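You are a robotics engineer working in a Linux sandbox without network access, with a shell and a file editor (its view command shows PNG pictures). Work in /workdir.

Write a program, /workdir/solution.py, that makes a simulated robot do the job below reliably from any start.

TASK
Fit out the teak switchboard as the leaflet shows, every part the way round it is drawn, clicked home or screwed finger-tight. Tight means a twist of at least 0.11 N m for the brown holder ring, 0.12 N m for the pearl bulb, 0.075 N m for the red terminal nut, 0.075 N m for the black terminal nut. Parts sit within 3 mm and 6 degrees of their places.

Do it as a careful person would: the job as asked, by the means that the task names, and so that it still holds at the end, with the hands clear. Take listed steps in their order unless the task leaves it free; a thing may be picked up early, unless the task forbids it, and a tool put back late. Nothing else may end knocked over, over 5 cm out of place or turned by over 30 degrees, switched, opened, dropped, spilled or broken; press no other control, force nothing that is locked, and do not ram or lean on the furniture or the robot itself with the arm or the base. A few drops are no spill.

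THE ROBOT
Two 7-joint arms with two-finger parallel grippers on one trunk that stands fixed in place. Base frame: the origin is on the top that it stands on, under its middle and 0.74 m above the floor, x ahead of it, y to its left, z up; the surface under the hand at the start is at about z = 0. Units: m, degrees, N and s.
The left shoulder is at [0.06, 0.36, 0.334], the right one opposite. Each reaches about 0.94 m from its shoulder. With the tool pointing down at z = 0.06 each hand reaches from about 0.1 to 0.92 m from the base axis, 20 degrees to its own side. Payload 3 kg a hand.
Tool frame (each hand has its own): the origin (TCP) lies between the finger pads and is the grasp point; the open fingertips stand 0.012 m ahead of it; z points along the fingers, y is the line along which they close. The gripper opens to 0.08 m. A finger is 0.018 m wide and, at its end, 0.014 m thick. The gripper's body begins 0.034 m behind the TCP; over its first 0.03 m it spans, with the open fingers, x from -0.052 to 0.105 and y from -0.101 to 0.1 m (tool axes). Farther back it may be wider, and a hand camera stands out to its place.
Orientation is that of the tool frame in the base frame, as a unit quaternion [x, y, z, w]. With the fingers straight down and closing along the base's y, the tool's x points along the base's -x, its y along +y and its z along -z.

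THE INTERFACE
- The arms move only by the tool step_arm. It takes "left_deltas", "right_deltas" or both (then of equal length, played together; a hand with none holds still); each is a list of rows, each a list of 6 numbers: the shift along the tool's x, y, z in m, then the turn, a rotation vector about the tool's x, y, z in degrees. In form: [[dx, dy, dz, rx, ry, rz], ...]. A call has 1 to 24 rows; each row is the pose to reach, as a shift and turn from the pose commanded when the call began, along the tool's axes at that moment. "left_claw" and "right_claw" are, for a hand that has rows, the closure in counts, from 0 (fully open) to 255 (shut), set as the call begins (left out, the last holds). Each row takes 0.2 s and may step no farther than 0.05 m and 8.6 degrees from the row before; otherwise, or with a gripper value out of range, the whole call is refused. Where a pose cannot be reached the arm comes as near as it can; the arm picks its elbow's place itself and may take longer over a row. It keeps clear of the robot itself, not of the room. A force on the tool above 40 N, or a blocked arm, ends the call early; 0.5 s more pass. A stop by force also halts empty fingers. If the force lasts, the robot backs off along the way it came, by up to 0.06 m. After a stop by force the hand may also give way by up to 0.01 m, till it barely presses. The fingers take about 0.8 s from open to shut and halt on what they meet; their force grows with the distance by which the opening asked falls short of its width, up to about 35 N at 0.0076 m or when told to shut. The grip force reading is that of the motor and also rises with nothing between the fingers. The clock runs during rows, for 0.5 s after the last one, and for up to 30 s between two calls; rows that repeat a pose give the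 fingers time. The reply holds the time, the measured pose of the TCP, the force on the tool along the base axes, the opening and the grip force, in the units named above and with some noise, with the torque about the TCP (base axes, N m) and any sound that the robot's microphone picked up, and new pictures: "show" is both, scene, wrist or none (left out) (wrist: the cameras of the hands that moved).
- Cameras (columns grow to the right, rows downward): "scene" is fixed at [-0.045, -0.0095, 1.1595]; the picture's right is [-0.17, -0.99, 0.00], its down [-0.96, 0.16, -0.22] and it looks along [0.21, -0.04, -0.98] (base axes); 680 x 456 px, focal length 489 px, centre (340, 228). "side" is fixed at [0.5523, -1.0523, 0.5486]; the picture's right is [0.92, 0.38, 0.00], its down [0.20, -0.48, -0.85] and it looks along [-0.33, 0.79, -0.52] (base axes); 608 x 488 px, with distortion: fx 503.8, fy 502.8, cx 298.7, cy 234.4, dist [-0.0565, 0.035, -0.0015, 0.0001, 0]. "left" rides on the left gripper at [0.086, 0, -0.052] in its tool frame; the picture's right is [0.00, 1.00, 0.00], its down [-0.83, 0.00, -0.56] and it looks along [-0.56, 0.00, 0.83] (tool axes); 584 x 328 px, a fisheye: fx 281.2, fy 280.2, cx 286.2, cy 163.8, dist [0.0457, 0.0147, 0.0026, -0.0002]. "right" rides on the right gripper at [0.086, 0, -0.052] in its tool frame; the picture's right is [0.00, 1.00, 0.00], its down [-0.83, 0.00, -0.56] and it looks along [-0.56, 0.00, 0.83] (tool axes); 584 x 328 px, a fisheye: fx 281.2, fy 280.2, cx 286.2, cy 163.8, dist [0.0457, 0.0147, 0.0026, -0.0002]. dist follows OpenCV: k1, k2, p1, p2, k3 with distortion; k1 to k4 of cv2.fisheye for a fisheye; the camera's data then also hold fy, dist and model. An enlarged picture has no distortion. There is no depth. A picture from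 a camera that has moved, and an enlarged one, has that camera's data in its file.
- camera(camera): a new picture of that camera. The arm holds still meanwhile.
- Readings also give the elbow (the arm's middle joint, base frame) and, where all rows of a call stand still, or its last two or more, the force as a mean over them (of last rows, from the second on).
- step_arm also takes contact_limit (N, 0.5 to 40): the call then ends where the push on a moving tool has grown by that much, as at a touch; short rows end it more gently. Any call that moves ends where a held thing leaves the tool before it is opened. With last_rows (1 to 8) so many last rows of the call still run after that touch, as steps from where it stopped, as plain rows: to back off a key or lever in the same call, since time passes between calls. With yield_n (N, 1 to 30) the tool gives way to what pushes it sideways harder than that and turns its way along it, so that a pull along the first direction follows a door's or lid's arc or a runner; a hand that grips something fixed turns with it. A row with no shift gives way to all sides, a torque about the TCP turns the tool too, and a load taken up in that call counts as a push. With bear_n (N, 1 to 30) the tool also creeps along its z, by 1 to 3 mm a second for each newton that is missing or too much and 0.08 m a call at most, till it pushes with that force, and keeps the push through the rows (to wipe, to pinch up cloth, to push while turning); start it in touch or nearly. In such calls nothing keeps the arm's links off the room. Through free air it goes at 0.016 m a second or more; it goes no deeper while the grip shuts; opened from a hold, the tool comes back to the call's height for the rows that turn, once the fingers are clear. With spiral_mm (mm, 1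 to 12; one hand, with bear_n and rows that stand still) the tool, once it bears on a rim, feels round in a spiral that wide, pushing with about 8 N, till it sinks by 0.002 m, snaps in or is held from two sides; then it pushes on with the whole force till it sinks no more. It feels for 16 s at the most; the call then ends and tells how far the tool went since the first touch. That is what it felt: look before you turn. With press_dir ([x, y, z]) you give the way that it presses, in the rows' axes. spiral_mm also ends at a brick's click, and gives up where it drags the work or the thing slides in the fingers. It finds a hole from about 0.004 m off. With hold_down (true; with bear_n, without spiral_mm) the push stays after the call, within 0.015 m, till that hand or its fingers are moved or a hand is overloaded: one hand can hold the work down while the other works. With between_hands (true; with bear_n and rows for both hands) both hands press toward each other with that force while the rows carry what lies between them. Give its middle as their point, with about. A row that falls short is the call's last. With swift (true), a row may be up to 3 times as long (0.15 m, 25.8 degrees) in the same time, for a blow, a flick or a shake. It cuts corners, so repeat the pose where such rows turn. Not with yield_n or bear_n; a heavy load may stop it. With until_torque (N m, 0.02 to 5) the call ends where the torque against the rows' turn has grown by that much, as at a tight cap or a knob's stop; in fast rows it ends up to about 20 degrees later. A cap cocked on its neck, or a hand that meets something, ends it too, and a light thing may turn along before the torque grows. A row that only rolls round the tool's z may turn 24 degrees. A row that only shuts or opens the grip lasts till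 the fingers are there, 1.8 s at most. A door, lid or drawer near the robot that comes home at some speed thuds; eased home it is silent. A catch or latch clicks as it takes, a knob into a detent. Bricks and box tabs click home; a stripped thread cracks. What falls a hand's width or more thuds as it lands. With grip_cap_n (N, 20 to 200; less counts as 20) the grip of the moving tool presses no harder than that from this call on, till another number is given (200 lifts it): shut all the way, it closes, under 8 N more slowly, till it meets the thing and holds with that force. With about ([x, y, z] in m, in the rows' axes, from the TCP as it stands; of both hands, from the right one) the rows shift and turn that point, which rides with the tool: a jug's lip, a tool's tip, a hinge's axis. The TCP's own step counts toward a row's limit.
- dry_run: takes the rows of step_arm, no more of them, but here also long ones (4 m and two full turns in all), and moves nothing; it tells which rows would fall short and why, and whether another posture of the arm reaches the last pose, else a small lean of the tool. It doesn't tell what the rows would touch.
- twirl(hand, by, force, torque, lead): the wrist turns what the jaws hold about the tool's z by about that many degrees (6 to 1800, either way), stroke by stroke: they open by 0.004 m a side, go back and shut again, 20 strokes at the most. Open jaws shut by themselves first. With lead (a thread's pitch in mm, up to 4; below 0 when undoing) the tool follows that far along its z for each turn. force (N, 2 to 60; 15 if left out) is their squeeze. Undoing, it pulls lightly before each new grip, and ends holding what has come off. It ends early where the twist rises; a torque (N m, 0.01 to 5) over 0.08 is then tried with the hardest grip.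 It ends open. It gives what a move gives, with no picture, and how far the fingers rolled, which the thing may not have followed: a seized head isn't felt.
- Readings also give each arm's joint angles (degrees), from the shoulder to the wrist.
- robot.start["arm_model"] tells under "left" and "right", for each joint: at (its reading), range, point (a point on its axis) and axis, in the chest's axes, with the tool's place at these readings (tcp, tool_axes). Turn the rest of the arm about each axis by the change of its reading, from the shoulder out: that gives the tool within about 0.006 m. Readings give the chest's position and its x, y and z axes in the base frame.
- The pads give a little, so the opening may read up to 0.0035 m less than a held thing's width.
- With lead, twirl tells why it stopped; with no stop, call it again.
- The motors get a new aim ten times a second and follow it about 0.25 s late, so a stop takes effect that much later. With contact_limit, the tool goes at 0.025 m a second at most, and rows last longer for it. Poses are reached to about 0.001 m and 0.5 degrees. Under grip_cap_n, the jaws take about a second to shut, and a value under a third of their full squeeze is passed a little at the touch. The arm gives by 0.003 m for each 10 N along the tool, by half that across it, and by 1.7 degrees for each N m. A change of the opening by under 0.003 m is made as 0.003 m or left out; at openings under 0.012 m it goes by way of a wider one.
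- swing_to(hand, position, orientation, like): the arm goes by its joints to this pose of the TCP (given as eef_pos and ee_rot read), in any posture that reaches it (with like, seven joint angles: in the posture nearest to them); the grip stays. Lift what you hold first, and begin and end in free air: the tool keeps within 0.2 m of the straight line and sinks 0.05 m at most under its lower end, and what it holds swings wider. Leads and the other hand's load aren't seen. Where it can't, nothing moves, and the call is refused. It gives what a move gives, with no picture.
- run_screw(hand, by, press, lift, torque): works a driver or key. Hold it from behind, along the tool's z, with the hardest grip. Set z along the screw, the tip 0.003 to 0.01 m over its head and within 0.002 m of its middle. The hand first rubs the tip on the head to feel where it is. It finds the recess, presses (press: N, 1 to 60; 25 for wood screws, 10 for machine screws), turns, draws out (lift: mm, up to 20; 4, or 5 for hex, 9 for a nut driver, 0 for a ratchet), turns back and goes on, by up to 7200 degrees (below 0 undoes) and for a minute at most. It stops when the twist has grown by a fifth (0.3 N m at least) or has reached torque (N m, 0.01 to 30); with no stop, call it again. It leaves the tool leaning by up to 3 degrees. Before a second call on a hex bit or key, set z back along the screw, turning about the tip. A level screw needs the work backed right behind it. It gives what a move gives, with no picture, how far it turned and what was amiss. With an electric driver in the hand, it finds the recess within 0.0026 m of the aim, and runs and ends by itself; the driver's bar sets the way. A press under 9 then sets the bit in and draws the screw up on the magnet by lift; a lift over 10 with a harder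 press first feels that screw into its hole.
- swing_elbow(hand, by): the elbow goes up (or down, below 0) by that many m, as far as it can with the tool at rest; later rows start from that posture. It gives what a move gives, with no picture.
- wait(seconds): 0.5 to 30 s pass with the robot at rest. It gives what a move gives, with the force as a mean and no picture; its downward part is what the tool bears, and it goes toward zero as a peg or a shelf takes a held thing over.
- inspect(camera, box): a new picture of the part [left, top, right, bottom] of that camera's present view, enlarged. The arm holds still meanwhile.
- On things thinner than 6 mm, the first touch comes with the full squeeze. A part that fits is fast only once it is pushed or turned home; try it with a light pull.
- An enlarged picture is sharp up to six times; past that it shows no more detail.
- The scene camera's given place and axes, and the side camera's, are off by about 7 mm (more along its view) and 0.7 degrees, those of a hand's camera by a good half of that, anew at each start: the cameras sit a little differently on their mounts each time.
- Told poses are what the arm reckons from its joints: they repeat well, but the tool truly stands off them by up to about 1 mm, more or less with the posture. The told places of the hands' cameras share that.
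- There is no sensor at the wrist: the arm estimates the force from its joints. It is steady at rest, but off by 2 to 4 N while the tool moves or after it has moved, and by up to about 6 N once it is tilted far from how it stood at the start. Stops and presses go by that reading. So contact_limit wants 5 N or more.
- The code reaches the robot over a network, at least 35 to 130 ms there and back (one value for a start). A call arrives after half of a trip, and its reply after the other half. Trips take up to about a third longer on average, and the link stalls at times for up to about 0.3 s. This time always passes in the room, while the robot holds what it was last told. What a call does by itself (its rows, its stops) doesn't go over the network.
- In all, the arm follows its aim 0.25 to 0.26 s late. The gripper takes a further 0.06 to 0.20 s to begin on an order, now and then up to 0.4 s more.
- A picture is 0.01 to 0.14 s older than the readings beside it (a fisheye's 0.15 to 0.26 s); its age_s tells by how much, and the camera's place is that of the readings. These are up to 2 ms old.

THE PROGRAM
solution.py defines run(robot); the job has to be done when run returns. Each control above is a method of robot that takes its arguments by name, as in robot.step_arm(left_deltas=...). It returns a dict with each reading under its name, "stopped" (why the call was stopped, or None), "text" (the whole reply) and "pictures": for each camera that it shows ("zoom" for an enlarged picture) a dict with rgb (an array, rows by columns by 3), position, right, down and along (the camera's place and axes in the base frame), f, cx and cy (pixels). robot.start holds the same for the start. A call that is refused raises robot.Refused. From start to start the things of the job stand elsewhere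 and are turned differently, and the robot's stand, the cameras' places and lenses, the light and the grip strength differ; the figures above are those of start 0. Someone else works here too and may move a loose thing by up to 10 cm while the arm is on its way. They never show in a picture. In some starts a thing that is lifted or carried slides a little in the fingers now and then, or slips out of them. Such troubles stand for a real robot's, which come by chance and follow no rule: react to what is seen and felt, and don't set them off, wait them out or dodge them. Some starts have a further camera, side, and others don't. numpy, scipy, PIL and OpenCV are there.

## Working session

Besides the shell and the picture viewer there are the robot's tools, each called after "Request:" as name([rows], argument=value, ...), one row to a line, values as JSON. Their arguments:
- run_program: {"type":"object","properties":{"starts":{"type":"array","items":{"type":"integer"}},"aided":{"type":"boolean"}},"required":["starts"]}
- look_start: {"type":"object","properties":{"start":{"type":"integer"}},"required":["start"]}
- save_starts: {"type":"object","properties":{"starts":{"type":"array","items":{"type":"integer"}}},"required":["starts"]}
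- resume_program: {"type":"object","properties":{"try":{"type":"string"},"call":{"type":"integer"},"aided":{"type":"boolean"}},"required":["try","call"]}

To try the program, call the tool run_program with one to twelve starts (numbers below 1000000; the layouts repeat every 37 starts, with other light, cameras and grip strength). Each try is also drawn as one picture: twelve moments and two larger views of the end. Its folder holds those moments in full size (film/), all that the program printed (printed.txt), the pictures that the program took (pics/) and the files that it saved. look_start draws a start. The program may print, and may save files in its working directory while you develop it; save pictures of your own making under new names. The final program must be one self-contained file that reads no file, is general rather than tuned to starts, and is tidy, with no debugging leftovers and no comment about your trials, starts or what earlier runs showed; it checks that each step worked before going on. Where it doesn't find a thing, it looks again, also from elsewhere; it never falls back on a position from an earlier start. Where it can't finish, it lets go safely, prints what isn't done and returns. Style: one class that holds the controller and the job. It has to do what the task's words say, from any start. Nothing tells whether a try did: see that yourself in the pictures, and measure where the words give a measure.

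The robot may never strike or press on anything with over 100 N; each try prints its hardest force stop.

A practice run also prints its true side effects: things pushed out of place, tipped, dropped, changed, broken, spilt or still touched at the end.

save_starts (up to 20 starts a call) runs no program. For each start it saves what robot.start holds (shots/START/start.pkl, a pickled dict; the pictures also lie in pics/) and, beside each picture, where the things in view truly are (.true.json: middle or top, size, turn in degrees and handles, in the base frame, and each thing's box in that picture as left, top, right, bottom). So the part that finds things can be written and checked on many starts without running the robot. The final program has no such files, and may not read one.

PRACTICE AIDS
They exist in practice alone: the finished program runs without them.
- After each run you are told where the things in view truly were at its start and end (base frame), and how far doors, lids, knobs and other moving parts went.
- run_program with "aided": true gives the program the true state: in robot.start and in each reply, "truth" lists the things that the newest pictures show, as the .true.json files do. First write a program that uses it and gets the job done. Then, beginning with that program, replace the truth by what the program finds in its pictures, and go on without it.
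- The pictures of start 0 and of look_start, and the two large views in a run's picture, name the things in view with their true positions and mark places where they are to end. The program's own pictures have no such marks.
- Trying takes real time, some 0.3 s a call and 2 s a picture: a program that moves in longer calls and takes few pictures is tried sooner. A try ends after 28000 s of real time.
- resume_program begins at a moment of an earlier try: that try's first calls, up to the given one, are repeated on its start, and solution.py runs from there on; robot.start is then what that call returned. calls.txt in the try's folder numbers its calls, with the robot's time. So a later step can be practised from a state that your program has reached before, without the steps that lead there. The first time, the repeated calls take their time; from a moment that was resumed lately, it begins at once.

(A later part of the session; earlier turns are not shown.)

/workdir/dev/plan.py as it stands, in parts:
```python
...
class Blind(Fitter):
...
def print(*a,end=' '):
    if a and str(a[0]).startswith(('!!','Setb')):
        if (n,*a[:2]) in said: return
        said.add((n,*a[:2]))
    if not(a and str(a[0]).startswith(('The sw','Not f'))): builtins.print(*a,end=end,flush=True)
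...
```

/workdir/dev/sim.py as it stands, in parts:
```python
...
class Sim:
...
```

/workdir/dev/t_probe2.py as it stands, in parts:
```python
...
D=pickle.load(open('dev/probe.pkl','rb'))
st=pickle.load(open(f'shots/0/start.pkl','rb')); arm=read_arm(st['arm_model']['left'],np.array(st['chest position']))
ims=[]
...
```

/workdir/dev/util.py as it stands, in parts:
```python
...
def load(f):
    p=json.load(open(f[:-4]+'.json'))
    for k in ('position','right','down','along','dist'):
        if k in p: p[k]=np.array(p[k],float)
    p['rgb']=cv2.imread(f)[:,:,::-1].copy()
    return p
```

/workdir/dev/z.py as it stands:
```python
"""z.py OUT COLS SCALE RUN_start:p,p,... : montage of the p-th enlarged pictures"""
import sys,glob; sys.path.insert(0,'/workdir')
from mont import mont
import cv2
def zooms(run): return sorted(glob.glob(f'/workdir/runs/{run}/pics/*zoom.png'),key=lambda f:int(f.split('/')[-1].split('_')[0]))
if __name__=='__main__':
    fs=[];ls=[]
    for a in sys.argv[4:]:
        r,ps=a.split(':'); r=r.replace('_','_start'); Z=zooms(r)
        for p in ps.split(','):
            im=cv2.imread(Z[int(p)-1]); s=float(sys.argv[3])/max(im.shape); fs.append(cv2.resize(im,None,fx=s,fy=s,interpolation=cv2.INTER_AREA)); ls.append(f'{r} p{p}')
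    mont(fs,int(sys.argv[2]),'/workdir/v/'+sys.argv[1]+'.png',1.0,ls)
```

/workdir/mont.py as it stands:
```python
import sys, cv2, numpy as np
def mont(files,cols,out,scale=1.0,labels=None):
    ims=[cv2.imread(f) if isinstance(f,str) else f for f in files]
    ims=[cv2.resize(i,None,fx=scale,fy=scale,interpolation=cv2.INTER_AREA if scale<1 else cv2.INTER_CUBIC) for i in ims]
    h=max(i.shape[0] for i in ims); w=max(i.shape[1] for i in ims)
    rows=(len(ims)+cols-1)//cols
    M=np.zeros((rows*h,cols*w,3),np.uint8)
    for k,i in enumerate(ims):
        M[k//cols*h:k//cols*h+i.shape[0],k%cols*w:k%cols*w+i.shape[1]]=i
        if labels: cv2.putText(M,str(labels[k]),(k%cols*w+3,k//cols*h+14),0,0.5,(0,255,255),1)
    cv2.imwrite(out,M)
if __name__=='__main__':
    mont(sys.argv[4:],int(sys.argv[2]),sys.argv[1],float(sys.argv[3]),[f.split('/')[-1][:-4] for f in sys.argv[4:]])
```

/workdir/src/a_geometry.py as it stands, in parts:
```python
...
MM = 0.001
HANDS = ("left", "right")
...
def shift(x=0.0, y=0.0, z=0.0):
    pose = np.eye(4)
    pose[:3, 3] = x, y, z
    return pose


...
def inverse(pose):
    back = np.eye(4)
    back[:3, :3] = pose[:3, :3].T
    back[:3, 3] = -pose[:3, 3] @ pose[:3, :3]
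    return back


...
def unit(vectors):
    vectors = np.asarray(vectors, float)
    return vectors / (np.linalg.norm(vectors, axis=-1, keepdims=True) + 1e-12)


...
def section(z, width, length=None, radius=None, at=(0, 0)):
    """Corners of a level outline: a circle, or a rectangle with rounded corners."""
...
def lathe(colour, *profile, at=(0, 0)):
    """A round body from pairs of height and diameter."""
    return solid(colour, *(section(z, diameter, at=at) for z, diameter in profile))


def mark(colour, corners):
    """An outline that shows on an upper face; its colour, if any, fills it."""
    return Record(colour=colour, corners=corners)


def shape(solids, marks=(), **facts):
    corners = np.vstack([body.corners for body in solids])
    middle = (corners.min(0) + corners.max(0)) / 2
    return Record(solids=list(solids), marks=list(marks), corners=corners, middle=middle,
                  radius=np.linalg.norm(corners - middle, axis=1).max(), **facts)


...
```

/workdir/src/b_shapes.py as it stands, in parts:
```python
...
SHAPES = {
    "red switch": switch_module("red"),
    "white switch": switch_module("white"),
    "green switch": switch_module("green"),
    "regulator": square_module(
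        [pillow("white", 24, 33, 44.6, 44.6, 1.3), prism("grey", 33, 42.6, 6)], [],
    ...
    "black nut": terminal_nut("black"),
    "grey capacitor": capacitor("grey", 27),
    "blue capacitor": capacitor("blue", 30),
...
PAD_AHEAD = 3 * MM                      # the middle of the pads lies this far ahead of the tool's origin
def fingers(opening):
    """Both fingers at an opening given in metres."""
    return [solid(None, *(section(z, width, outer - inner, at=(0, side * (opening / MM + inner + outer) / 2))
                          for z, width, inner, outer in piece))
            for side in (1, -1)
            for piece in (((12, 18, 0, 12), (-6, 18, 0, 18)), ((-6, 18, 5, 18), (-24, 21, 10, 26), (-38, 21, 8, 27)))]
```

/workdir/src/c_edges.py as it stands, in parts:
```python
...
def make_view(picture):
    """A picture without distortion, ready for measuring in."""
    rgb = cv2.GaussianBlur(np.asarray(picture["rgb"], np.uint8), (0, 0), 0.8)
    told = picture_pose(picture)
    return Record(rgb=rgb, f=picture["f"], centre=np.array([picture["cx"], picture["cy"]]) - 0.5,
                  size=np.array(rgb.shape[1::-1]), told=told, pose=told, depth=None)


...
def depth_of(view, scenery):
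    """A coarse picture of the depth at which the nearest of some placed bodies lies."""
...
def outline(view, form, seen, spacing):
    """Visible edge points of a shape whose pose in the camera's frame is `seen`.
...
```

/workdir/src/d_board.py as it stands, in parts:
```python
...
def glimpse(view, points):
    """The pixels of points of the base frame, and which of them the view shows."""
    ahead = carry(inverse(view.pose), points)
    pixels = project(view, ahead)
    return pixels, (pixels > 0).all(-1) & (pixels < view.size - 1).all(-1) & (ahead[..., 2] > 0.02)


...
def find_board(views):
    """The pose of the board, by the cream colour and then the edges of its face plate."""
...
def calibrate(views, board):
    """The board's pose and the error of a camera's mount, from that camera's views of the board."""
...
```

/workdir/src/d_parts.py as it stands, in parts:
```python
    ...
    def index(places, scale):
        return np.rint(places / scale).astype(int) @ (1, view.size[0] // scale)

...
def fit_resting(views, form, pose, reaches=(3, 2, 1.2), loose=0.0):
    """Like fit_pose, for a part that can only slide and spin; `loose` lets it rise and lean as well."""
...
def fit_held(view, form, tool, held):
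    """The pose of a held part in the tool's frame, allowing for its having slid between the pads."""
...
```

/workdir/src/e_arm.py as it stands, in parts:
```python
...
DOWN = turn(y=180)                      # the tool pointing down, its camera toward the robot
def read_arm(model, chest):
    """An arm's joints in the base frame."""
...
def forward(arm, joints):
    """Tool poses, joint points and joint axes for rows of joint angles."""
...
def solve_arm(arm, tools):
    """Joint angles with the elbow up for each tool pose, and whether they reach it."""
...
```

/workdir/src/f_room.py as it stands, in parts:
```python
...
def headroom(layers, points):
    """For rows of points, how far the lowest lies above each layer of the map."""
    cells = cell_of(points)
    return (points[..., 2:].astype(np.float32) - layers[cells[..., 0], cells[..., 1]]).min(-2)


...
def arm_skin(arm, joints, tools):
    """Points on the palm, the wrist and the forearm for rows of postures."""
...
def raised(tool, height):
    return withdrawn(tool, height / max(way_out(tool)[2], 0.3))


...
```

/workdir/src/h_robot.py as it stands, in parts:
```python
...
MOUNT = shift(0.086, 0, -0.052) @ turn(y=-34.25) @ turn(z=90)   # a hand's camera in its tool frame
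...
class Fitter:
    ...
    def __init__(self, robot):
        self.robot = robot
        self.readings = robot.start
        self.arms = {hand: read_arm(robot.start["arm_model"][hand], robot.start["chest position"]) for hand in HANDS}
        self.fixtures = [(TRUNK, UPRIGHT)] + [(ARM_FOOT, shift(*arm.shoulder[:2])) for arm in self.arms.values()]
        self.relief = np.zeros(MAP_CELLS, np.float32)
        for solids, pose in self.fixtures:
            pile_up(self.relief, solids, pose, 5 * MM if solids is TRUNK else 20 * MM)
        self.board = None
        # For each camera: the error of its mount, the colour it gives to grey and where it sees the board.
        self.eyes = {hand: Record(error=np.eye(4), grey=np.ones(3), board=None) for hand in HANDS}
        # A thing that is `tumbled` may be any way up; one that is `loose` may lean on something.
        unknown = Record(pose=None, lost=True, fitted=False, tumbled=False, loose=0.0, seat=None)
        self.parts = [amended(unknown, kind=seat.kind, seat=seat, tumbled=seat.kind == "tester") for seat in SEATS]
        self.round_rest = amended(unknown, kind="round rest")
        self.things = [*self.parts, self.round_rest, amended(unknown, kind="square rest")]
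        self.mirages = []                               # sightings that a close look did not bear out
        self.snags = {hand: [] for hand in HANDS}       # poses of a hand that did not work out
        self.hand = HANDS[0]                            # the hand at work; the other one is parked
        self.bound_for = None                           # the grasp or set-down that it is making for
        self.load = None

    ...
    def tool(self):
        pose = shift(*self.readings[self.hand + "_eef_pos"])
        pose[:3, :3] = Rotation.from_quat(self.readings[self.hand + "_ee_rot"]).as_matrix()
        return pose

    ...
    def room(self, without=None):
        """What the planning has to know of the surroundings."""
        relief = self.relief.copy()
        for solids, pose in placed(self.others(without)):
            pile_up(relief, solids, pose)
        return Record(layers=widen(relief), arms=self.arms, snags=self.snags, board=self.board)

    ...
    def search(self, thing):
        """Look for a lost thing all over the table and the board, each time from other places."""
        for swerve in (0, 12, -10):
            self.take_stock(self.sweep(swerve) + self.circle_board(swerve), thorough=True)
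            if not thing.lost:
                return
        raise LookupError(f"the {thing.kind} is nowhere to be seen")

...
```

View /workdir/v/r13a.png

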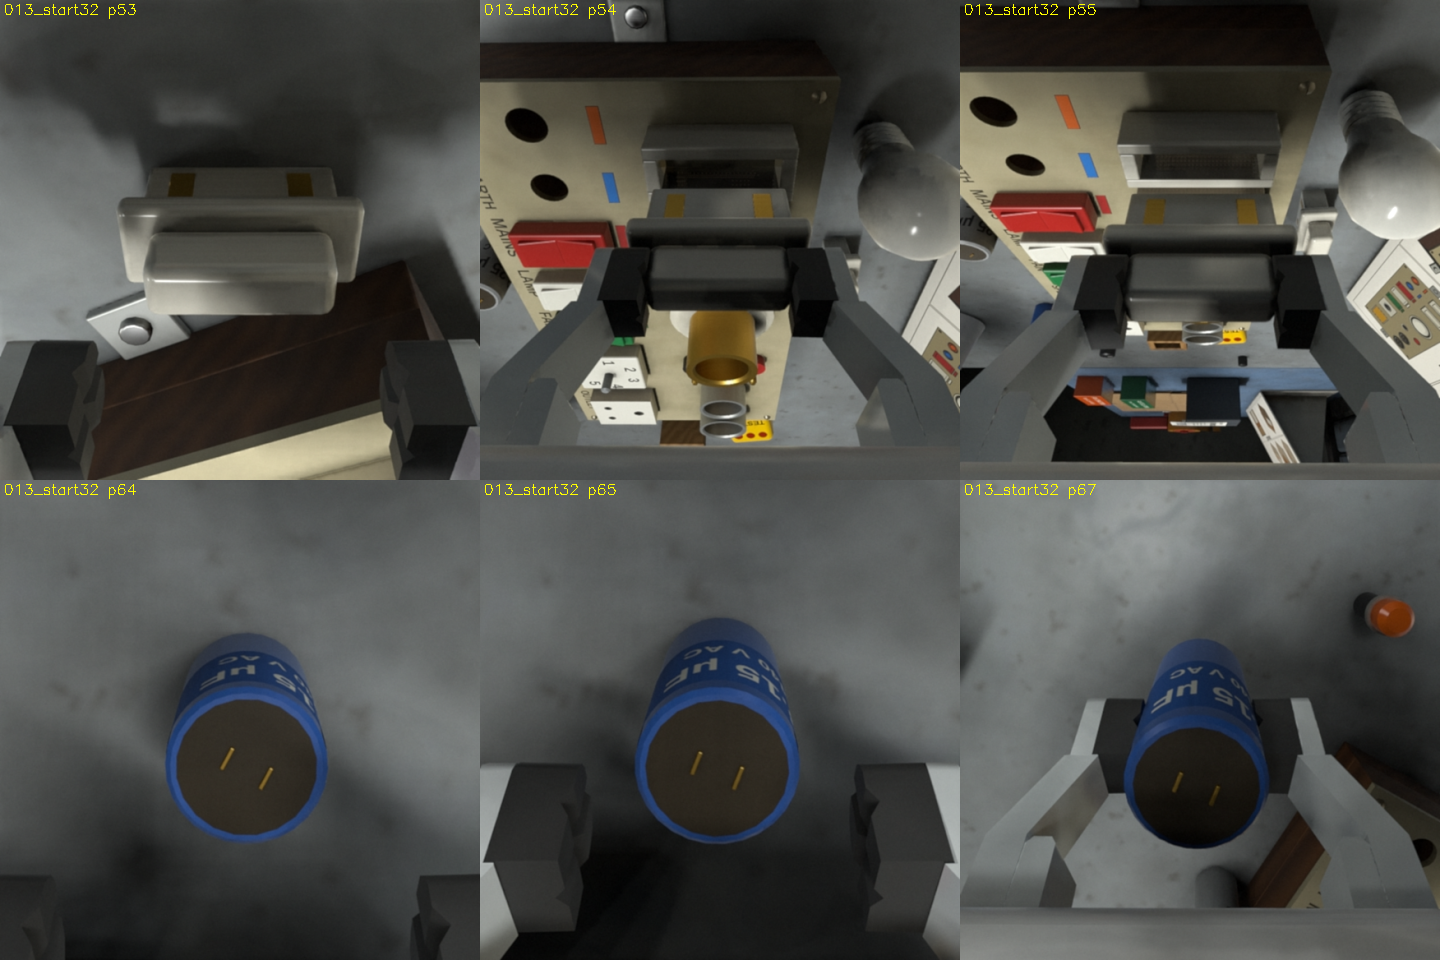

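```bash
cd /workdir; cat src/d_board.py; cat src/a_geometry.py | sed -n 1,166p
```

```text
# ---------------------------------------------------------------- finding the board and the leaflet

def glimpse(view, points):
    """The pixels of points of the base frame, and which of them the view shows."""
    ahead = carry(inverse(view.pose), points)
    pixels = project(view, ahead)
    return pixels, (pixels > 0).all(-1) & (pixels < view.size - 1).all(-1) & (ahead[..., 2] > 0.02)


def mosaic(views, images, points):
    """The mean of what one image per view holds at a grid of points."""
    total = count = 1e-6
    for view, image in zip(views, images):
        pixels, shown = glimpse(view, points)
        total, count = total + shown * sample(image, pixels), count + shown
    return (total / (count + 1e-3)).astype(np.float32)


def fit_pose(views, form, pose, spreads, reaches, spacing=1.2 * MM):
    """The pose near the given one that suits the pictures best, and the share of edges that fit.

    The spreads (mm and degrees) go by the shape's own axes; the reaches are in mm.
    """
    def moved(numbers):
        return pose @ about(form.middle, shift(*numbers[:3] * MM) @ turn(*numbers[3:]))

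    numbers, support = fit_edges(views, form, lambda numbers, view: inverse(view.pose) @ moved(numbers),
                                 np.maximum(spreads, 1e-3), np.array(reaches) * MM, spacing)
    return moved(numbers), support


def find_board(views):
    """The pose of the board, by the cream colour and then the edges of its face plate."""
    cell = 5 * MM
    grid = np.moveaxis(np.mgrid[0:0.8:cell, -0.7:0.7:cell, BOARD_HEIGHT:1][..., 0], 0, -1)
    colours = (cv2.split(np.float32(view.rgb)) for view in views)
    cream = mosaic(views, ((np.minimum(red, green) - blue) / (green + 60) for red, green, blue in colours), grid)
    cream = np.clip(cream - np.median(cream), 0, 0.12)
    guesses = []
    for angle in range(0, 180, 3):
        stencil = np.zeros((91, 91), np.float32)
        for size, weight in (((380, 220), -1), ((320, 160), 1)):
            corners = carry(turn(z=angle), section(0, *size))[:, 1::-1] / cell + 45
            cv2.fillConvexPoly(stencil, np.int32(corners * 16), weight, shift=4)
        _, merit, _, (column, row) = cv2.minMaxLoc(cv2.filter2D(cream, -1, stencil, borderType=cv2.BORDER_CONSTANT))
        guesses.append((merit, angle, *grid[row, column]))
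    _, angle, *place = max(guesses)
    views = [view for view in views if glimpse(view, place)[1]]
    pose, support = max((fit_pose(views, BOARD, shift(*place) @ turn(z=angle + flip), (10, 10, 0, 0, 0, 3), (12, 9, 6, 5), 5 * MM)
                         for flip in (0, 180)), key=lambda fit: fit[1])
    return pose, support


def find_leaflet(views, board):
    """The pose of the leaflet, a bright sheet that slopes up behind the board."""
    guesses = np.array([board @ shift(x, y, -BOARD_HEIGHT) @ turn(z=angle) for angle in range(-14, 15, 2)
                        for x in np.arange(-0.2, 0.2, 0.01) for y in np.arange(0.1, 0.25, 0.01)])
    rim, along = beads(LEAFLET_SHEET, 0.03)
    inward = np.cross(along, unit(np.cross(along[-1], along[0]))) * -8 * MM
    views = [Record(**{**vars(view), "rgb": cv2.morphologyEx(view.rgb, cv2.MORPH_CLOSE, np.ones((9, 9)))})
             for view in views if glimpse(view, guesses[:, :3, 3])[1].any()]
    contrast = np.zeros(len(guesses))
    for view in views:
        (inner, shown), (outer, _) = (glimpse(view, carry_each(guesses, rim + side * inward)) for side in (1, -1))
        bright = view.rgb[..., 1]
        contrast += (shown * np.clip(np.log((sample(bright, inner) + 10) / (sample(bright, outer) + 10)), -0.3, 0.3)).sum(1)
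    return fit_pose(views, LEAFLET, guesses[contrast.argmax()], (10, 10, 0, 0, 0, 2), (10, 8, 6, 4, 3), 8 * MM)


def calibrate(views, board):
    """The board's pose and the error of a camera's mount, from that camera's views of the board."""
    def unpack(numbers):
        return board @ shift(*numbers[:2]) @ turn(z=numbers[2]), shift(*numbers[3:6]) @ turn(*numbers[6:])

    def place(numbers, view):
        pose, error = unpack(numbers)
        return inverse(view.told @ error) @ pose

    spreads = np.array([0.01, 0.01, 2] + [0.005] * 3 + [0.5] * 3)
    fits = []
    for start in (0 * spreads, *np.random.default_rng(0).normal(0, 0.7 * spreads, (10, len(spreads)))):
        fits.append(fit_edges(views, BOARD, place, spreads, MM * np.array([12, 12, 9, 8, 6, 4, 3, 2, 1.2, 1]), 4 * MM, start))
        if fits[-1][1] > 0.75:
            break
    numbers, support = max(fits, key=lambda fit: fit[1])
    return *unpack(numbers), support
"""Fit out the test switchboard with two arms.

Lengths are metres and angles degrees, except in the shape tables, which are in millimetres.
Poses are 4 x 4 matrices. The board's frame has its origin in the middle of its face plate,
x along the row of switches, y toward the leaflet and z up. A part's frame has its origin under
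its foot and the board's axes when it sits the way round that the leaflet draws it.
"""
import contextlib
import itertools
import re
from types import SimpleNamespace as Record

import cv2
import numpy as np
from scipy.optimize import linear_sum_assignment
from scipy.spatial import ConvexHull
from scipy.spatial.transform import Rotation

MM = 0.001
HANDS = ("left", "right")


# ---------------------------------------------------------------- poses

def shift(x=0.0, y=0.0, z=0.0):
    pose = np.eye(4)
    pose[:3, 3] = x, y, z
    return pose


def turn(x=0.0, y=0.0, z=0.0):
    """The turn about a rotation vector given in degrees."""
    pose = np.eye(4)
    pose[:3, :3] = cv2.Rodrigues(np.radians([float(x), float(y), float(z)]))[0]
    return pose


def inverse(pose):
    back = np.eye(4)
    back[:3, :3] = pose[:3, :3].T
    back[:3, 3] = -pose[:3, 3] @ pose[:3, :3]
    return back


def carry(pose, points):
    return np.asarray(points) @ pose[:3, :3].T + pose[:3, 3]


def carry_each(poses, points):
    return points @ poses[:, :3, :3].transpose(0, 2, 1) + poses[:, None, :3, 3]


def apart(pose, other):
    """The distance and the angle between two poses."""
    difference = pose - other
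    chord = np.linalg.norm(difference[..., :3, :3], axis=(-1, -2)) / np.sqrt(8)
    return np.linalg.norm(difference[..., :3, 3], axis=-1), 2 * np.degrees(np.arcsin(np.minimum(chord, 1)))


def close(pose, other, distance, angle):
    gap, swing = apart(pose, other)
    return gap < distance and swing < angle


def rotation_vector(pose):
    return Rotation.from_matrix(pose[:3, :3]).as_rotvec(degrees=True)


def heading(pose):
    return np.degrees(np.arctan2(pose[1, 0], pose[0, 0]))


def lean(pose):
    """The angle between a frame's z axis and the vertical."""
    return np.degrees(np.arccos(np.clip(pose[2, 2], -1, 1)))


def wrap(angle, period=360.0):
    return (angle + period / 2) % period - period / 2


def unit(vectors):
    vectors = np.asarray(vectors, float)
    return vectors / (np.linalg.norm(vectors, axis=-1, keepdims=True) + 1e-12)


def about(point, motion):
    """A motion whose turn is centred on the given point."""
    return shift(*point) @ motion @ shift(*-np.asarray(point))


# ---------------------------------------------------------------- shapes

def section(z, width, length=None, radius=None, at=(0, 0)):
    """Corners of a level outline: a circle, or a rectangle with rounded corners."""
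    if length is None:
        length, radius = width, width / 2
    radius = radius or 0.0
    steps = 1 if radius == 0 else 3 if radius < 2.2 else 5 if radius < 6 else 9
    corners = []
    for quarter, (sx, sy) in enumerate(((1, 1), (-1, 1), (-1, -1), (1, -1))):
        for angle in np.radians(90 * quarter + np.linspace(0, 90, steps)):
            corners.append((at[0] + sx * (width / 2 - radius) + radius * np.cos(angle),
                            at[1] + sy * (length / 2 - radius) + radius * np.sin(angle), z))
    corners = np.array(corners) * MM
    return corners[np.linalg.norm(corners - np.roll(corners, 1, 0), axis=1) > 1e-7]


def solid(colour, *sections):
    """The convex body spanned by some outlines."""
    corners = np.vstack(sections)
    planes = np.unique(ConvexHull(corners).equations.round(6), axis=0)
    middle = (corners.min(0) + corners.max(0)) / 2
    return Record(colour=colour, corners=corners, planes=planes, middle=middle,
                  radius=np.linalg.norm(corners - middle, axis=1).max())


def prism(colour, bottom, top, width, length=None, radius=None, at=(0, 0)):
    return solid(colour, section(bottom, width, length, radius, at), section(top, width, length, radius, at))


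def pillow(colour, bottom, top, width, length, radius):
    """A box with all its edges rounded."""
    sections = []
    for angle in np.radians((0, 45, 90)):
        inset, rise = radius * (1 - np.cos(angle)), radius * (1 - np.sin(angle))
        for z in (bottom + rise, top - rise):
            sections.append(section(z, width - 2 * inset, length - 2 * inset, round(radius - inset, 6)))
    return solid(colour, *sections)


def lathe(colour, *profile, at=(0, 0)):
    """A round body from pairs of height and diameter."""
    return solid(colour, *(section(z, diameter, at=at) for z, diameter in profile))


def mark(colour, corners):
    """An outline that shows on an upper face; its colour, if any, fills it."""
    return Record(colour=colour, corners=corners)


def shape(solids, marks=(), **facts):
    corners = np.vstack([body.corners for body in solids])
    middle = (corners.min(0) + corners.max(0)) / 2
    return Record(solids=list(solids), marks=list(marks), corners=corners, middle=middle,
                  radius=np.linalg.norm(corners - middle, axis=1).max(), **facts)


def pierce(starts, rays, body, grow=0.0):
    """The shares of their length at which rays enter and leave a convex body; a miss leaves first."""
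    outside = starts @ body.planes[:, :3].T + body.planes[:, 3] - grow
    slope = rays @ body.planes[:, :3].T
    slope[np.abs(slope) < 1e-12] = 1e-12
    crossing = -outside / slope
    return np.where(slope < 0, crossing, 0).max(-1, initial=0), np.where(slope > 0, crossing, 1).min(-1, initial=1)


def skin(solids, spacing):
    """Points spread over the surfaces of some bodies."""
    points = []
    for body in solids:
        low, high = body.corners.min(0), body.corners.max(0)
        grid = np.array(list(itertools.product(*map(np.linspace, low, high, 2 + ((high - low) // spacing).astype(int)))))
        rays = grid[((grid == low) | (grid == high)).any(1)] - body.middle
        points.append(body.middle + rays * pierce(body.middle, rays, body)[1][:, None])
    return np.vstack(points)
```

```bash
cd /workdir; export OMP_NUM_THREADS=1 OPENBLAS_NUM_THREADS=1; cat > dev/rep.py <<'E'
import glob,json,re,sys,os,pickle
for f in sorted(glob.glob('/workdir/src/*.py')): exec(open(f).read())
sys.path.insert(0,'/workdir'); sys.path.insert(0,'/workdir/dev')
from mont import mont
from z import zooms
np.set_printoptions(suppress=True,linewidth=200,precision=2)
def raw(run,p):
    f=zooms(run)[p-1]; d=json.load(open(f[:-3]+'json')); d['rgb']=cv2.imread(f)[...,::-1]; return make_view(d)
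def cal(run):
    c=f'/workdir/runs/{run}/cal.pkl'
    if os.path.exists(c): return pickle.load(open(c,'rb'))
    V=[raw(run,p) for p in range(1,21)]; first='left' if V[5].told[1,3]>0 else 'right'; second=({'left','right'}-{first}).pop()
    H=[first]*6+[second]*6+['left']*4+['right']*4
    B,_=find_board(V[:12]); E={}
    for h in HANDS: E[h]=calibrate([v for v,k in zip(V,H) if k==h and glimpse(v,B[:3,3])[1]],B)
    pickle.dump((H,E),open(c,'wb')); return H,E
def view(run,p,hand=None):
    H,E=cal(run); v=raw(run,p); v.pose=v.told@E[hand or H[p-1]][1]; return v
def draw(v,form,pose,col=(0,255,0),im=None):
    im=np.ascontiguousarray(v.rgb[...,::-1]) if im is None else im
    for x,y in outline(v,form,inverse(v.pose)@pose,1.2*MM)[1]: cv2.circle(im,(int(x*8),int(y*8)),8,col,-1,cv2.LINE_AA,3)
    return im
E
cat > /tmp/cap.py <<'E'
exec(open('/workdir/dev/rep.py').read())
ims=[]
for s in (0,2,5,32):
    run=f'013_start{s}'; L=open(f'runs/{run}/log.txt').read()
    for kind,col,d0 in (('blue capacitor','blue',30),('grey capacitor','grey',27)):
        x,y,_=map(int,re.search(kind+r':[\d.]+@\[([-\d ]+)\]',L)[1].split())
        T=L[L.index('PICK '+kind):]; T=T[:T.index('took')+12]; hand=T.split('took ')[1].split()[0]
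        ps=sorted({int(p) for p in re.findall(r'p(\d+) \d+s\]   measured',T)})
        V=[view(run,p) for p in range(1,21)]; V=[v for v in V if glimpse(v,np.array([x,y,25])*MM)[1]]; C=[view(run,p,hand) for p in ps[-2:]]
        R=[]
        for h in range(48,64,2):
            for d in (d0-1,d0,d0+1):
                form=shape([lathe(col,(0,d),(h-1,d),(h,d-2))],[mark('olive',section(h+.2,d-4))],alike=0)
                P,sup=fit_resting(V+C,form,shift(x*MM,y*MM),(6,5,4,3,2,1.2,1))
                R.append((round(sup,2),round(fit_resting(C,form,P,(1,.6))[1],2),h,d,P,form))
        R.sort(key=lambda r:-r[0]-r[1]); print(s,kind,len(V),[tuple(map(float,r[:4])) for r in R[:4]])
        ims.append(draw(C[-1],R[0][5],R[0][4]))
mont(ims,4,'v/cap.png',.5)
E
python /tmp/cap.py
```

```text
0 blue capacitor 4 [(0.54, 0.76, 56.0, 30.0), (0.57, 0.56, 56.0, 29.0), (0.54, 0.53, 54.0, 30.0), (0.52, 0.51, 58.0, 30.0)]
0 grey capacitor 5 [(0.63, 0.81, 50.0, 27.0), (0.65, 0.61, 48.0, 27.0), (0.6, 0.54, 48.0, 28.0), (0.6, 0.54, 50.0, 26.0)]
2 blue capacitor 5 [(0.74, 0.84, 56.0, 30.0), (0.65, 0.64, 54.0, 30.0), (0.62, 0.65, 56.0, 29.0), (0.63, 0.63, 54.0, 31.0)]
2 grey capacitor 2 [(0.65, 0.76, 50.0, 27.0), (0.61, 0.62, 48.0, 27.0), (0.69, 0.52, 52.0, 26.0), (0.65, 0.54, 50.0, 26.0)]
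5 blue capacitor 7 [(0.72, 0.94, 56.0, 30.0), (0.61, 0.71, 54.0, 31.0), (0.62, 0.6, 56.0, 29.0), (0.56, 0.65, 52.0, 31.0)]
5 grey capacitor 4 [(0.78, 0.89, 50.0, 27.0), (0.71, 0.59, 50.0, 26.0), (0.69, 0.57, 52.0, 27.0), (0.68, 0.57, 52.0, 26.0)]
32 blue capacitor 4 [(0.58, 0.81, 54.0, 30.0), (0.57, 0.65, 56.0, 29.0), (0.51, 0.66, 52.0, 31.0), (0.52, 0.63, 58.0, 29.0)]Traceback (most recent call last):
  File "/tmp/cap.py", line 7, in <module>
    T=L[L.index('PICK '+kind):]; T=T[:T.index('took')+12]; hand=T.split('took ')[1].split()[0]
        ~~~~~~~^^^^^^^^^^^^^^
ValueError: substring not found
```

View /workdir/v/cap.png

```text
The path /workdir/v/cap.png does not exist. Please provide a valid path.
```

```bash
cd /workdir; export OMP_NUM_THREADS=1 OPENBLAS_NUM_THREADS=1; cat > /tmp/fu.py <<'E'
exec(open('/workdir/dev/rep.py').read())
v=view('013_start32',54,'left'); y=unit(v.told[:3,0]*(1,1,0)); T=np.eye(4); T[:3,:3]=np.column_stack([np.cross(y,(0,0,-1)),y,(0,0,-1)]); T[:3,3]=v.told[:3,3]-T[:3,:3]@MOUNT[:3,3]
form=SHAPES['fuse carrier']; G=form.holds[1].frames[0]@DOWN@shift(z=-PAD_AHEAD); v.depth=depth_of(v,[(fingers(.0391),T)])
held,s=fit_held(v,form,T,inverse(G)); print(s,(held@G)[:3,3]*1e3)
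mont([draw(v,form,T@inverse(G))[200:560,100:680],draw(v,form,T@held)[200:560,100:680]],2,'v/fu.png',1.3)
E
python /tmp/fu.py; grep -h "^   held" runs/013_start*/log.txt | awk '{print $NF}' | sort -n | head -30 | tr '\n' ' '
```

```text
0.7233984877435499 [-0.21  0.06  0.83]
0.63 0.67 0.68 0.74 0.75 0.75 0.75 0.75 0.76 0.77 0.77 0.78 0.78 0.78 0.79 0.79 0.79 0.79 0.79 0.79 0.79 0.79 0.79 0.8 0.8 0.8 0.8 0.8 0.8 0.8 
```

View /workdir/v/fu.png

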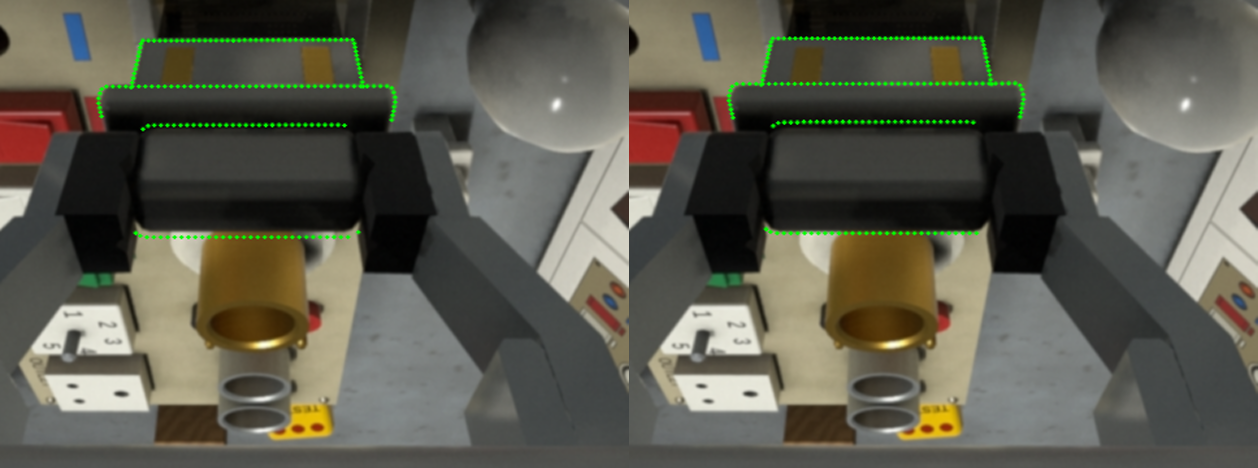

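```bash
cd /workdir; for s in 0 1 3 5 6; do echo "== $s"; sed -n '/PICK knob/,/PICK holder/p' runs/013_start$s/log.txt | grep -E "load|bear|let go|board" | tail -4| cut -c1-150; done; echo; echo START1; sed -n '/^\[24[0-9] /,/^\[323 /p' runs/013_start1/log.txt | grep -v "measured" | cut -c1-190; echo START3; sed -n '/PICK bulb/,$p' runs/013_start3/log.txt | cut -c1-170
```

```text
== 0
[394 p110 1073s]   load err [1.2 1.2 0. ] yaw -2 tilt 0
   board [0.  0.2] 0.87
[396 p110 1081s]    step_arm bear it sank and bears again, or is held from two sides ['heard: snap']  [ 341.  -181.1   67.6] 23.2
[396 p110 1081s]   let go [ 341.3 -181.4   51.8] off [0.3 0.1 0.1] [ 21  44  42 110 -44  42   0]
== 1
[521 p176 1244s]   load err [ 0.8 -0.6  0. ] yaw -2 tilt 0
   board [0.  0.2] 0.92
[523 p176 1249s]    step_arm bear it sank and bears again, or is held from two sides ['heard: snap']  [340.  -31.9  66.9] 23.2
[523 p176 1249s]   let go [340.5 -32.4  51.8] off [ 0.   0.3 -0.5] [  47   14    1  149   -2   15 -128]
== 3
[390 p110 1069s]   load err [-0.1  0.2 -0.1] yaw 0 tilt 0
   board [-0.3  0.2] 0.84
[392 p110 1075s]    step_arm bear it sank and bears again, or is held from two sides ['heard: snap']  [339.6 117.9  67. ] 22.0
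[392 p110 1075s]   let go [340.5 118.2  51.8] off [-0.2 -0.1 -0.1] [ 49  27   9 126 -10  26  51]
== 5
[363 p108 988s]   load err [-0.8  0.4 -0.1] yaw -1 tilt 0
   board [-0.2  0.4] 0.93
[365 p108 993s]    step_arm bear it sank and bears again, or is held from two sides ['heard: snap']  [ 339.5 -131.3   66.9] 21.5
[365 p108 993s]   let go [ 339.3 -131.5   51.8] off [ 0.3 -0.4 -0.3] [ 37  30  21 122 -22  29  15]
== 6
[393 p119 1095s]   load err [ 0.2 -0.2  0.3] yaw 1 tilt 1
   board [-0.1  0.4] 0.93
[395 p119 1101s]    step_arm bear it sank and bears again, or is held from two sides ['heard: snap']  [340.3  17.3  67. ] 22.3
[395 p119 1101s]   let go [339.8  18.   51.8] off [-0.  -0.4 -0.2] [-25  60  72 135 -79  58 -17]

START1
[242 p82 472s]   took left 19.6 lean 36 [-18   6  -1 162  -3  47  -2]
   held [ 0.3  0.3 -0.1] -0.2 0.91
[245 p84 477s]   load err [-0.4  0.1  0.3] yaw 0 tilt 0
[247 p84 482s]    step_arm  the force on the tool changed by as much as was asked []  [161.3 107.6  31.7] 19.6
[247 p84 482s]   let go [160.3 109.5   0. ] off [0.8 0.1 0.6] [ 28  21  36 151 -23  50  13]
[249 p84 484s] PICK orange pilot light right fit 1.2 cpu 72
   rest [ 0.9 -0.1] 0 0.94
   rest [ 1.5 -1.6] 0 0.08
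Setback: the orange pilot light is not where it seemed to be.
[291 p103 551s] hunt 0s orange pilot light:0.55@[115  38  18]/0
[291 p103 551s] PICK orange pilot light left fit 2.3 cpu 78
   rest [0.  0.1] 0 0.91
   rest [ 0.2 -0.2] 0 0.94
Setback: the fingers met something on their way to the orange pilot light.
[300 p106 566s] PICK orange pilot light left fit 3.2 cpu 79
   rest [0.9 0.4] 0 0.92
   rest [-0.2 -0. ] 0 0.93
Setback: the fingers met something on their way to the orange pilot light.
[309 p109 583s] PICK orange pilot light left fit 3.3 cpu 80
   rest [-0.3 -0.3] 0 0.9
   rest [-0.3 -0.2] 0 0.88
[319 p112 600s]   took left 19.6 lean 0 [  2  12  64 164 -48  14  -6]
   held [-0.5  0.4 -0.1] -0.3 0.85
[321 p113 605s]   load err [ 0.5 -0.1 -0.7] yaw 0 tilt 1
   board [-0.3  0.4] 0.66
[323 p113 611s]    step_arm bear the force on the tool passed its limit at 40 N (the readings are from after the stop) ['heard: snap']  [339.6 161.1  54.6] 19.6
START3
[430 p119 1228s] PICK bulb left move -1.8 cpu 97
   rest [0.7 0.1] 0 0.98
[433 p121 1234s]   measured err [ 1.4 -0.6 -0.4] yaw 0 tilt 0
   rest [0.1 0.3] 0 1.0
[436 p122 1238s]   measured err [ 1.5 -0.3 -0.4] yaw -0 tilt 0
[439 p122 1246s]   took left 42.4 lean 27 [-85  -2  57 163   3  45  -2]
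   held [ 0.2  0.3 -0.3] 0.2 0.95
[442 p124 1250s]   load err [-0.1 -0.6 -0.3] yaw -0 tilt 0
[444 p124 1255s]    step_arm  the force on the tool changed by as much as was asked []  [474.5 498.5  69.8] 42.4
Setback: the bulb met something on its way down.
   held [-0.1 -0.6  0.1] 0.1 0.97
[448 p126 1260s]   load err [ 0.6 -1.2  0.3] yaw 0 tilt 0
[450 p126 1266s]   let go [475.4 499.8   0. ] off [-0.  -0.2 -0. ] [-61  33  46 130 -51  60  -5]
[452 p126 1269s] PICK bulb left fit 0.3 cpu 101
   rest [ 0.4 -0.3] 0 1.0
[455 p128 1271s]   measured err [ 0.8 -0.5 -0.4] yaw 0 tilt 0
   rest [-0.3 -0.2] 0 0.93
[457 p129 1273s]   measured err [ 0.5 -0.7 -0.4] yaw -0 tilt 0
[460 p129 1281s]   took left 42.0 lean 0 [-77  20  52 146 -38  25 -21]
   held [ 0.5 -0.6  1.3] -0.5 0.82
[462 p130 1285s]   load err [ 1.  -0.3 -0.4] yaw -0 tilt 0
   board [0.5 0.4] 0.88
[464 p130 1289s]    step_arm  the force on the tool changed by as much as was asked []  [417.8 182.2 115.6] 42.0
[465 p130 1354s]    twirl  the twist at the wrist rose to the torque asked for [] 877.0 [416.  182.  106.4] 64.4
The switchboard is fitted out.
real 1993 cpu 102 MB 232
```

```bash
cd /workdir; for s in 3 5 6 32; do echo "== $s"; grep -B2 -A1 "fell short" runs/013_start$s/log.txt | cut -c1-130 | head -16; done; for s in 6 13; do grep -B3 -A3 "seemed" runs/013_start$s/log.txt | cut -c1-170; done;  grep -B3 -A3 "black nut is not" runs/013_start1/log.txt | cut -c1-170; grep -B4 -A6 "free way" runs/013_start0/log.txt | cut -c1-170
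```

```text
== 3
[136 p45 299s]   measured err [ 0.4 -0.3 -0.7] yaw 0 tilt 0
[139 p45 306s]   took left 44.0 lean 9 [ 41  36  34 121 -41  23  11]
Setback: the left hand did not get through: it fell short.
Setback: the left hand did not get through: it fell short.
   held [0.9 0.3 0.3] -0.1 0.97
== 5
   rest [ 0. -0.] 0 0.95
[110 p38 249s]   measured err [-1.4  0.  -0.5] yaw -0 tilt 0
Setback: the left hand did not get through: it fell short.
[112 p38 252s] PICK outlet left move 2.4 cpu 49
== 6
[155 p50 341s]   let go [339.6 -46.8  17.8] off [-0.1 -0.5 -0.5] [ 17  27  33 135 -36  25  -8]
[157 p50 345s] PICK fuse carrier right fit 1.9 cpu 53
Setback: the right hand did not get through: it fell short.
[161 p50 364s] PICK fuse carrier right move 5.7 cpu 57
Setback: the right hand did not get through: it fell short.
[163 p50 375s] PICK fuse carrier right move 6.0 cpu 61
Setback: the right hand did not get through: it fell short.
[164 p50 379s] PICK fuse carrier right move 7.8 cpu 64
Setback: the right hand did not get through: it fell short.
[165 p50 385s] PICK fuse carrier right fit 7.9 cpu 68
Setback: the right hand did not get through: it fell short.
[167 p50 395s] PICK fuse carrier left move 8.2 cpu 72
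== 32
[44 p20 80s] hunt 30s red switch:0.86@[ 65 185  17]/0 white switch:0.67@[334 179  17]/0 green switch:0.70@[583 216  17]/0 regulato
[44 p20 80s] PICK red switch right move 5.8 cpu 44
Setback: the right hand did not get through: it fell short.
[45 p20 114s] PICK red switch right move 6.9 cpu 47
Setback: the right hand did not get through: it fell short.
[46 p20 118s] PICK red switch left move 7.1 cpu 50
--
[213 p62 468s]   let go [414.   48.8  41.8] off [-0.  -0.2  0.5] [ -6  23  42 140 -38  26  68]
[215 p62 471s] PICK blue capacitor left fit 3.1 cpu 67
Setback: the left hand did not get through: it fell short.
[216 p62 477s] PICK blue capacitor left fit 3.2 cpu 68
Setback: the left hand did not get through: it fell short.
[217 p62 483s] PICK blue capacitor left fit 3.1 cpu 69
Setback: the left hand did not get through: it fell short.
[220 p62 488s] PICK blue capacitor left move 2.8 cpu 71
--
   rest [ 0.3 -0.3] 0 0.91
[238 p69 546s]   measured err [-0.6  0.2 -0.3] yaw -0 tilt 0
   rest [1.5 0.7] 0 0.02
Setback: the blue pilot light is not where it seemed to be.
[273 p86 599s] hunt 1s blue pilot light:0.87@[483 514  18]/0 bulb:0.79@[297 249  36]/0
[273 p86 599s] PICK blue pilot light left fit 1.6 cpu 87
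   rest [-1.2 -1.1] 0 0.93
   rest [-0.3 -1. ] 0 0.92
[67 p27 154s]   measured err [-0.1 -0.6 -0.4] yaw -1 tilt 0
   rest [1.1 0.1] 0 0.05
Setback: the red switch is not where it seemed to be.
[103 p44 206s] hunt 0s red switch:0.82@[372  70  17]/0
[103 p44 206s] PICK red switch left fit 0.7 cpu 58
   rest [0.3 0.8] 0 0.92
   rest [0.9 0.1] 0 0.87
[377 p128 850s]   measured err [ 0.7 -0.4 -0.5] yaw -0 tilt 0
   rest [0. 0.] 0 0.0
Setback: the black nut is not where it seemed to be.
[412 p145 902s] hunt 1s black nut:0.59@[ 604 -236    7]/0
[412 p145 902s] PICK black nut right move 6.1 cpu 98
   rest [ 0.2 -0.1] 0 1.0
[335 p95 955s]   measured err [ 0.5  1.3 -0. ] yaw 0 tilt 90
   rest [-0.2 -0.1] 90 0.82
[335 p95 955s]   measured err [ 0.3  1.2 -0. ] yaw 0 tilt 90
[338 p95 962s]   took right 39.4 lean 27 [  98  -28 -127  170  -17  -13  -63]
Setback: the right hand has no free way.
   held [ 0.8  0.5 -0.1] -0.1 0.98
[343 p97 977s]   load err [-0.   0.9 -0.7] yaw -0 tilt 12
[345 p97 982s]    step_arm  the force on the tool changed by as much as was asked []  [ 171.9 -162.3   30.1] 39.4
[345 p97 982s]   let go [ 175.8 -159.2   -2.9] off [-0.4 -0.5  0.1] [102  31 -45 149  41  69 -15]
[347 p97 985s] PICK tester left fit 0.9 cpu 78
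   rest [ 0.5 -1.5] 13 0.8
```

```bash
cd /workdir; export OMP_NUM_THREADS=1 OPENBLAS_NUM_THREADS=1; cat > /tmp/kn.py <<'E'
exec(open('/workdir/dev/rep.py').read())
S=pickle.load(open('shots/0/start.pkl','rb')); A={h:read_arm(S['arm_model'][h],S['chest position']) for h in HANDS}
for s,end in ((0,2),(1,2),(2,8),(3,-1),(5,6),(6,1)):
    L=open(f'runs/013_start{s}/log.txt').read(); T=L[L.rindex('PICK knob'):L.index('PICK holder')]
    hand,w0=re.search(r'took (\w+) ([\d.]+)',T).groups(); q=list(map(float,re.search(r'let go.*\[([-\d ]+)\]\n',T)[1].split()))
    q=np.array(q)+.5*np.sign(q); tool=forward(A[hand],q)[0][0]; a=np.degrees(np.arctan2(tool[1,1],tool[0,1]))+90
    print(s,'closing line in board',round(a%90,1),'width at pick',w0,'| in knob at end',round((a-end)%90,1),'width',re.search(r'bear.* ([\d.]+)\n',T)[1])
E
python /tmp/kn.py; python dev/z.py r13b 3 420 013_1:128,129 013_2:109,110 013_3:123,124
```

```text
0 closing line in board 89.6 width at pick 23.2 | in knob at end 87.6 width 23.2
1 closing line in board 89.9 width at pick 23.2 | in knob at end 87.9 width 23.2
2 closing line in board 74.1 width at pick 22.3 | in knob at end 66.1 width 21.7
3 closing line in board 15.8 width at pick 22.0 | in knob at end 16.8 width 22.0
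5 closing line in board 29.6 width at pick 22.0 | in knob at end 23.6 width 21.5
6 closing line in board 29.9 width at pick 22.3 | in knob at end 28.9 width 22.3
```

View /workdir/v/r13b.png

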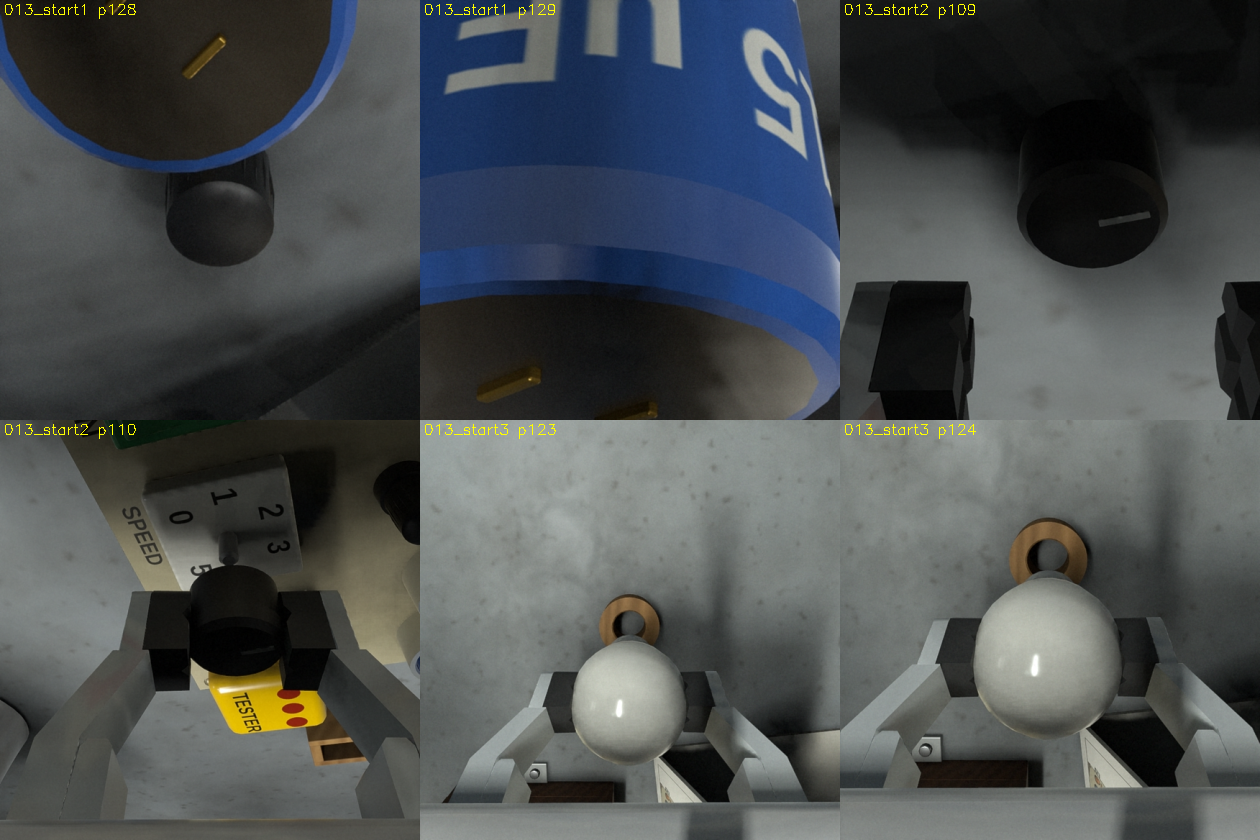

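```bash
cd /workdir; export OMP_NUM_THREADS=1 OPENBLAS_NUM_THREADS=1; cat > /tmp/kn.py <<'E'
exec(open('/workdir/dev/rep.py').read())
S=pickle.load(open('shots/0/start.pkl','rb')); A={h:read_arm(S['arm_model'][h],S['chest position']) for h in HANDS}
for kind,nxt in (('grey capacitor','blue cap'),('blue capacitor','tester')):
  for s in (0,1,2,3,5,6):
    L=open(f'runs/013_start{s}/log.txt').read(); T=L[L.rindex('PICK '+kind):L.index('PICK '+nxt)]
    hand,w0=re.search(r'took (\w+) ([\d.]+)',T).groups(); q=list(map(float,re.search(r'let go.*\[([-\d ]+)\]\n',T)[1].split()))
    q=np.array(q)+.5*np.sign(q); tool=forward(A[hand],q)[0][0]; a=np.degrees(np.arctan2(tool[1,1],tool[0,1]))+90
    print(kind,s,round(a%180),w0,re.search(r'bear.* ([\d.]+)\n',T)[1])
E
python /tmp/kn.py; cat > /tmp/ro.py <<'E'
import sys; sys.argv=['x']
exec(open('/workdir/dev/plan.py').read())
plain=route
def route(room,hand,start,goal,opening,cargo,floor):
    try: return plain(room,hand,start,goal,opening,cargo,floor)
    except RuntimeError:
        arm=room.arms[hand]; P=builtins.print; P('\nstart',start[:3].round(2),'goal',goal[:3].round(2),sep='\n')
        for T in (start,goal):
            W=np.array([raised(T,h) for h in np.arange(0,.34,.03)]); q,r=solve_arm(arm,W); P(r*1,(headroom(room.layers,arm_skin(arm,q,W))[:,0]*1e3).round())
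        raise SystemExit
n=10; Blind(Sim(10)).run()
E
timeout 200 python /tmp/ro.py
```

```text
grey capacitor 0 75 25.9 25.9
grey capacitor 1 30 26.0 26.0
grey capacitor 2 76 26.1 26.1
grey capacitor 3 150 26.0 26.0
grey capacitor 5 75 26.0 26.0
grey capacitor 6 14 26.0 26.0
blue capacitor 0 76 28.9 28.9
blue capacitor 1 91 28.8 28.8
blue capacitor 2 105 29.0 29.0
blue capacitor 3 91 28.8 28.8
blue capacitor 5 74 28.5 28.5
blue capacitor 6 105 29.0 29.0
44 whis*4 outo*3 redn*4 blan*4 bluc*3 test*6 test*3
start
[[-0.35  0.87 -0.35  0.56]
 [ 0.61  0.5   0.61 -0.51]
 [ 0.71  0.   -0.71  0.05]]
goal
[[ 0.42 -0.87 -0.27  0.55]
 [-0.73 -0.5   0.46  0.22]
 [-0.53 -0.   -0.85  0.11]]
[1 1 1 1 1 1 0 0 0 0 0 0] [   41.    71.   101.   131. -1260. -1258. -1255. -1235. -1205. -1175. -1162. -1132.]
[1 1 1 1 1 1 1 1 1 1 1 1] [   68.    73.   -26.   -45.   -21.     9.    39.    73.   117. -1058. -1043. -1035.]
```

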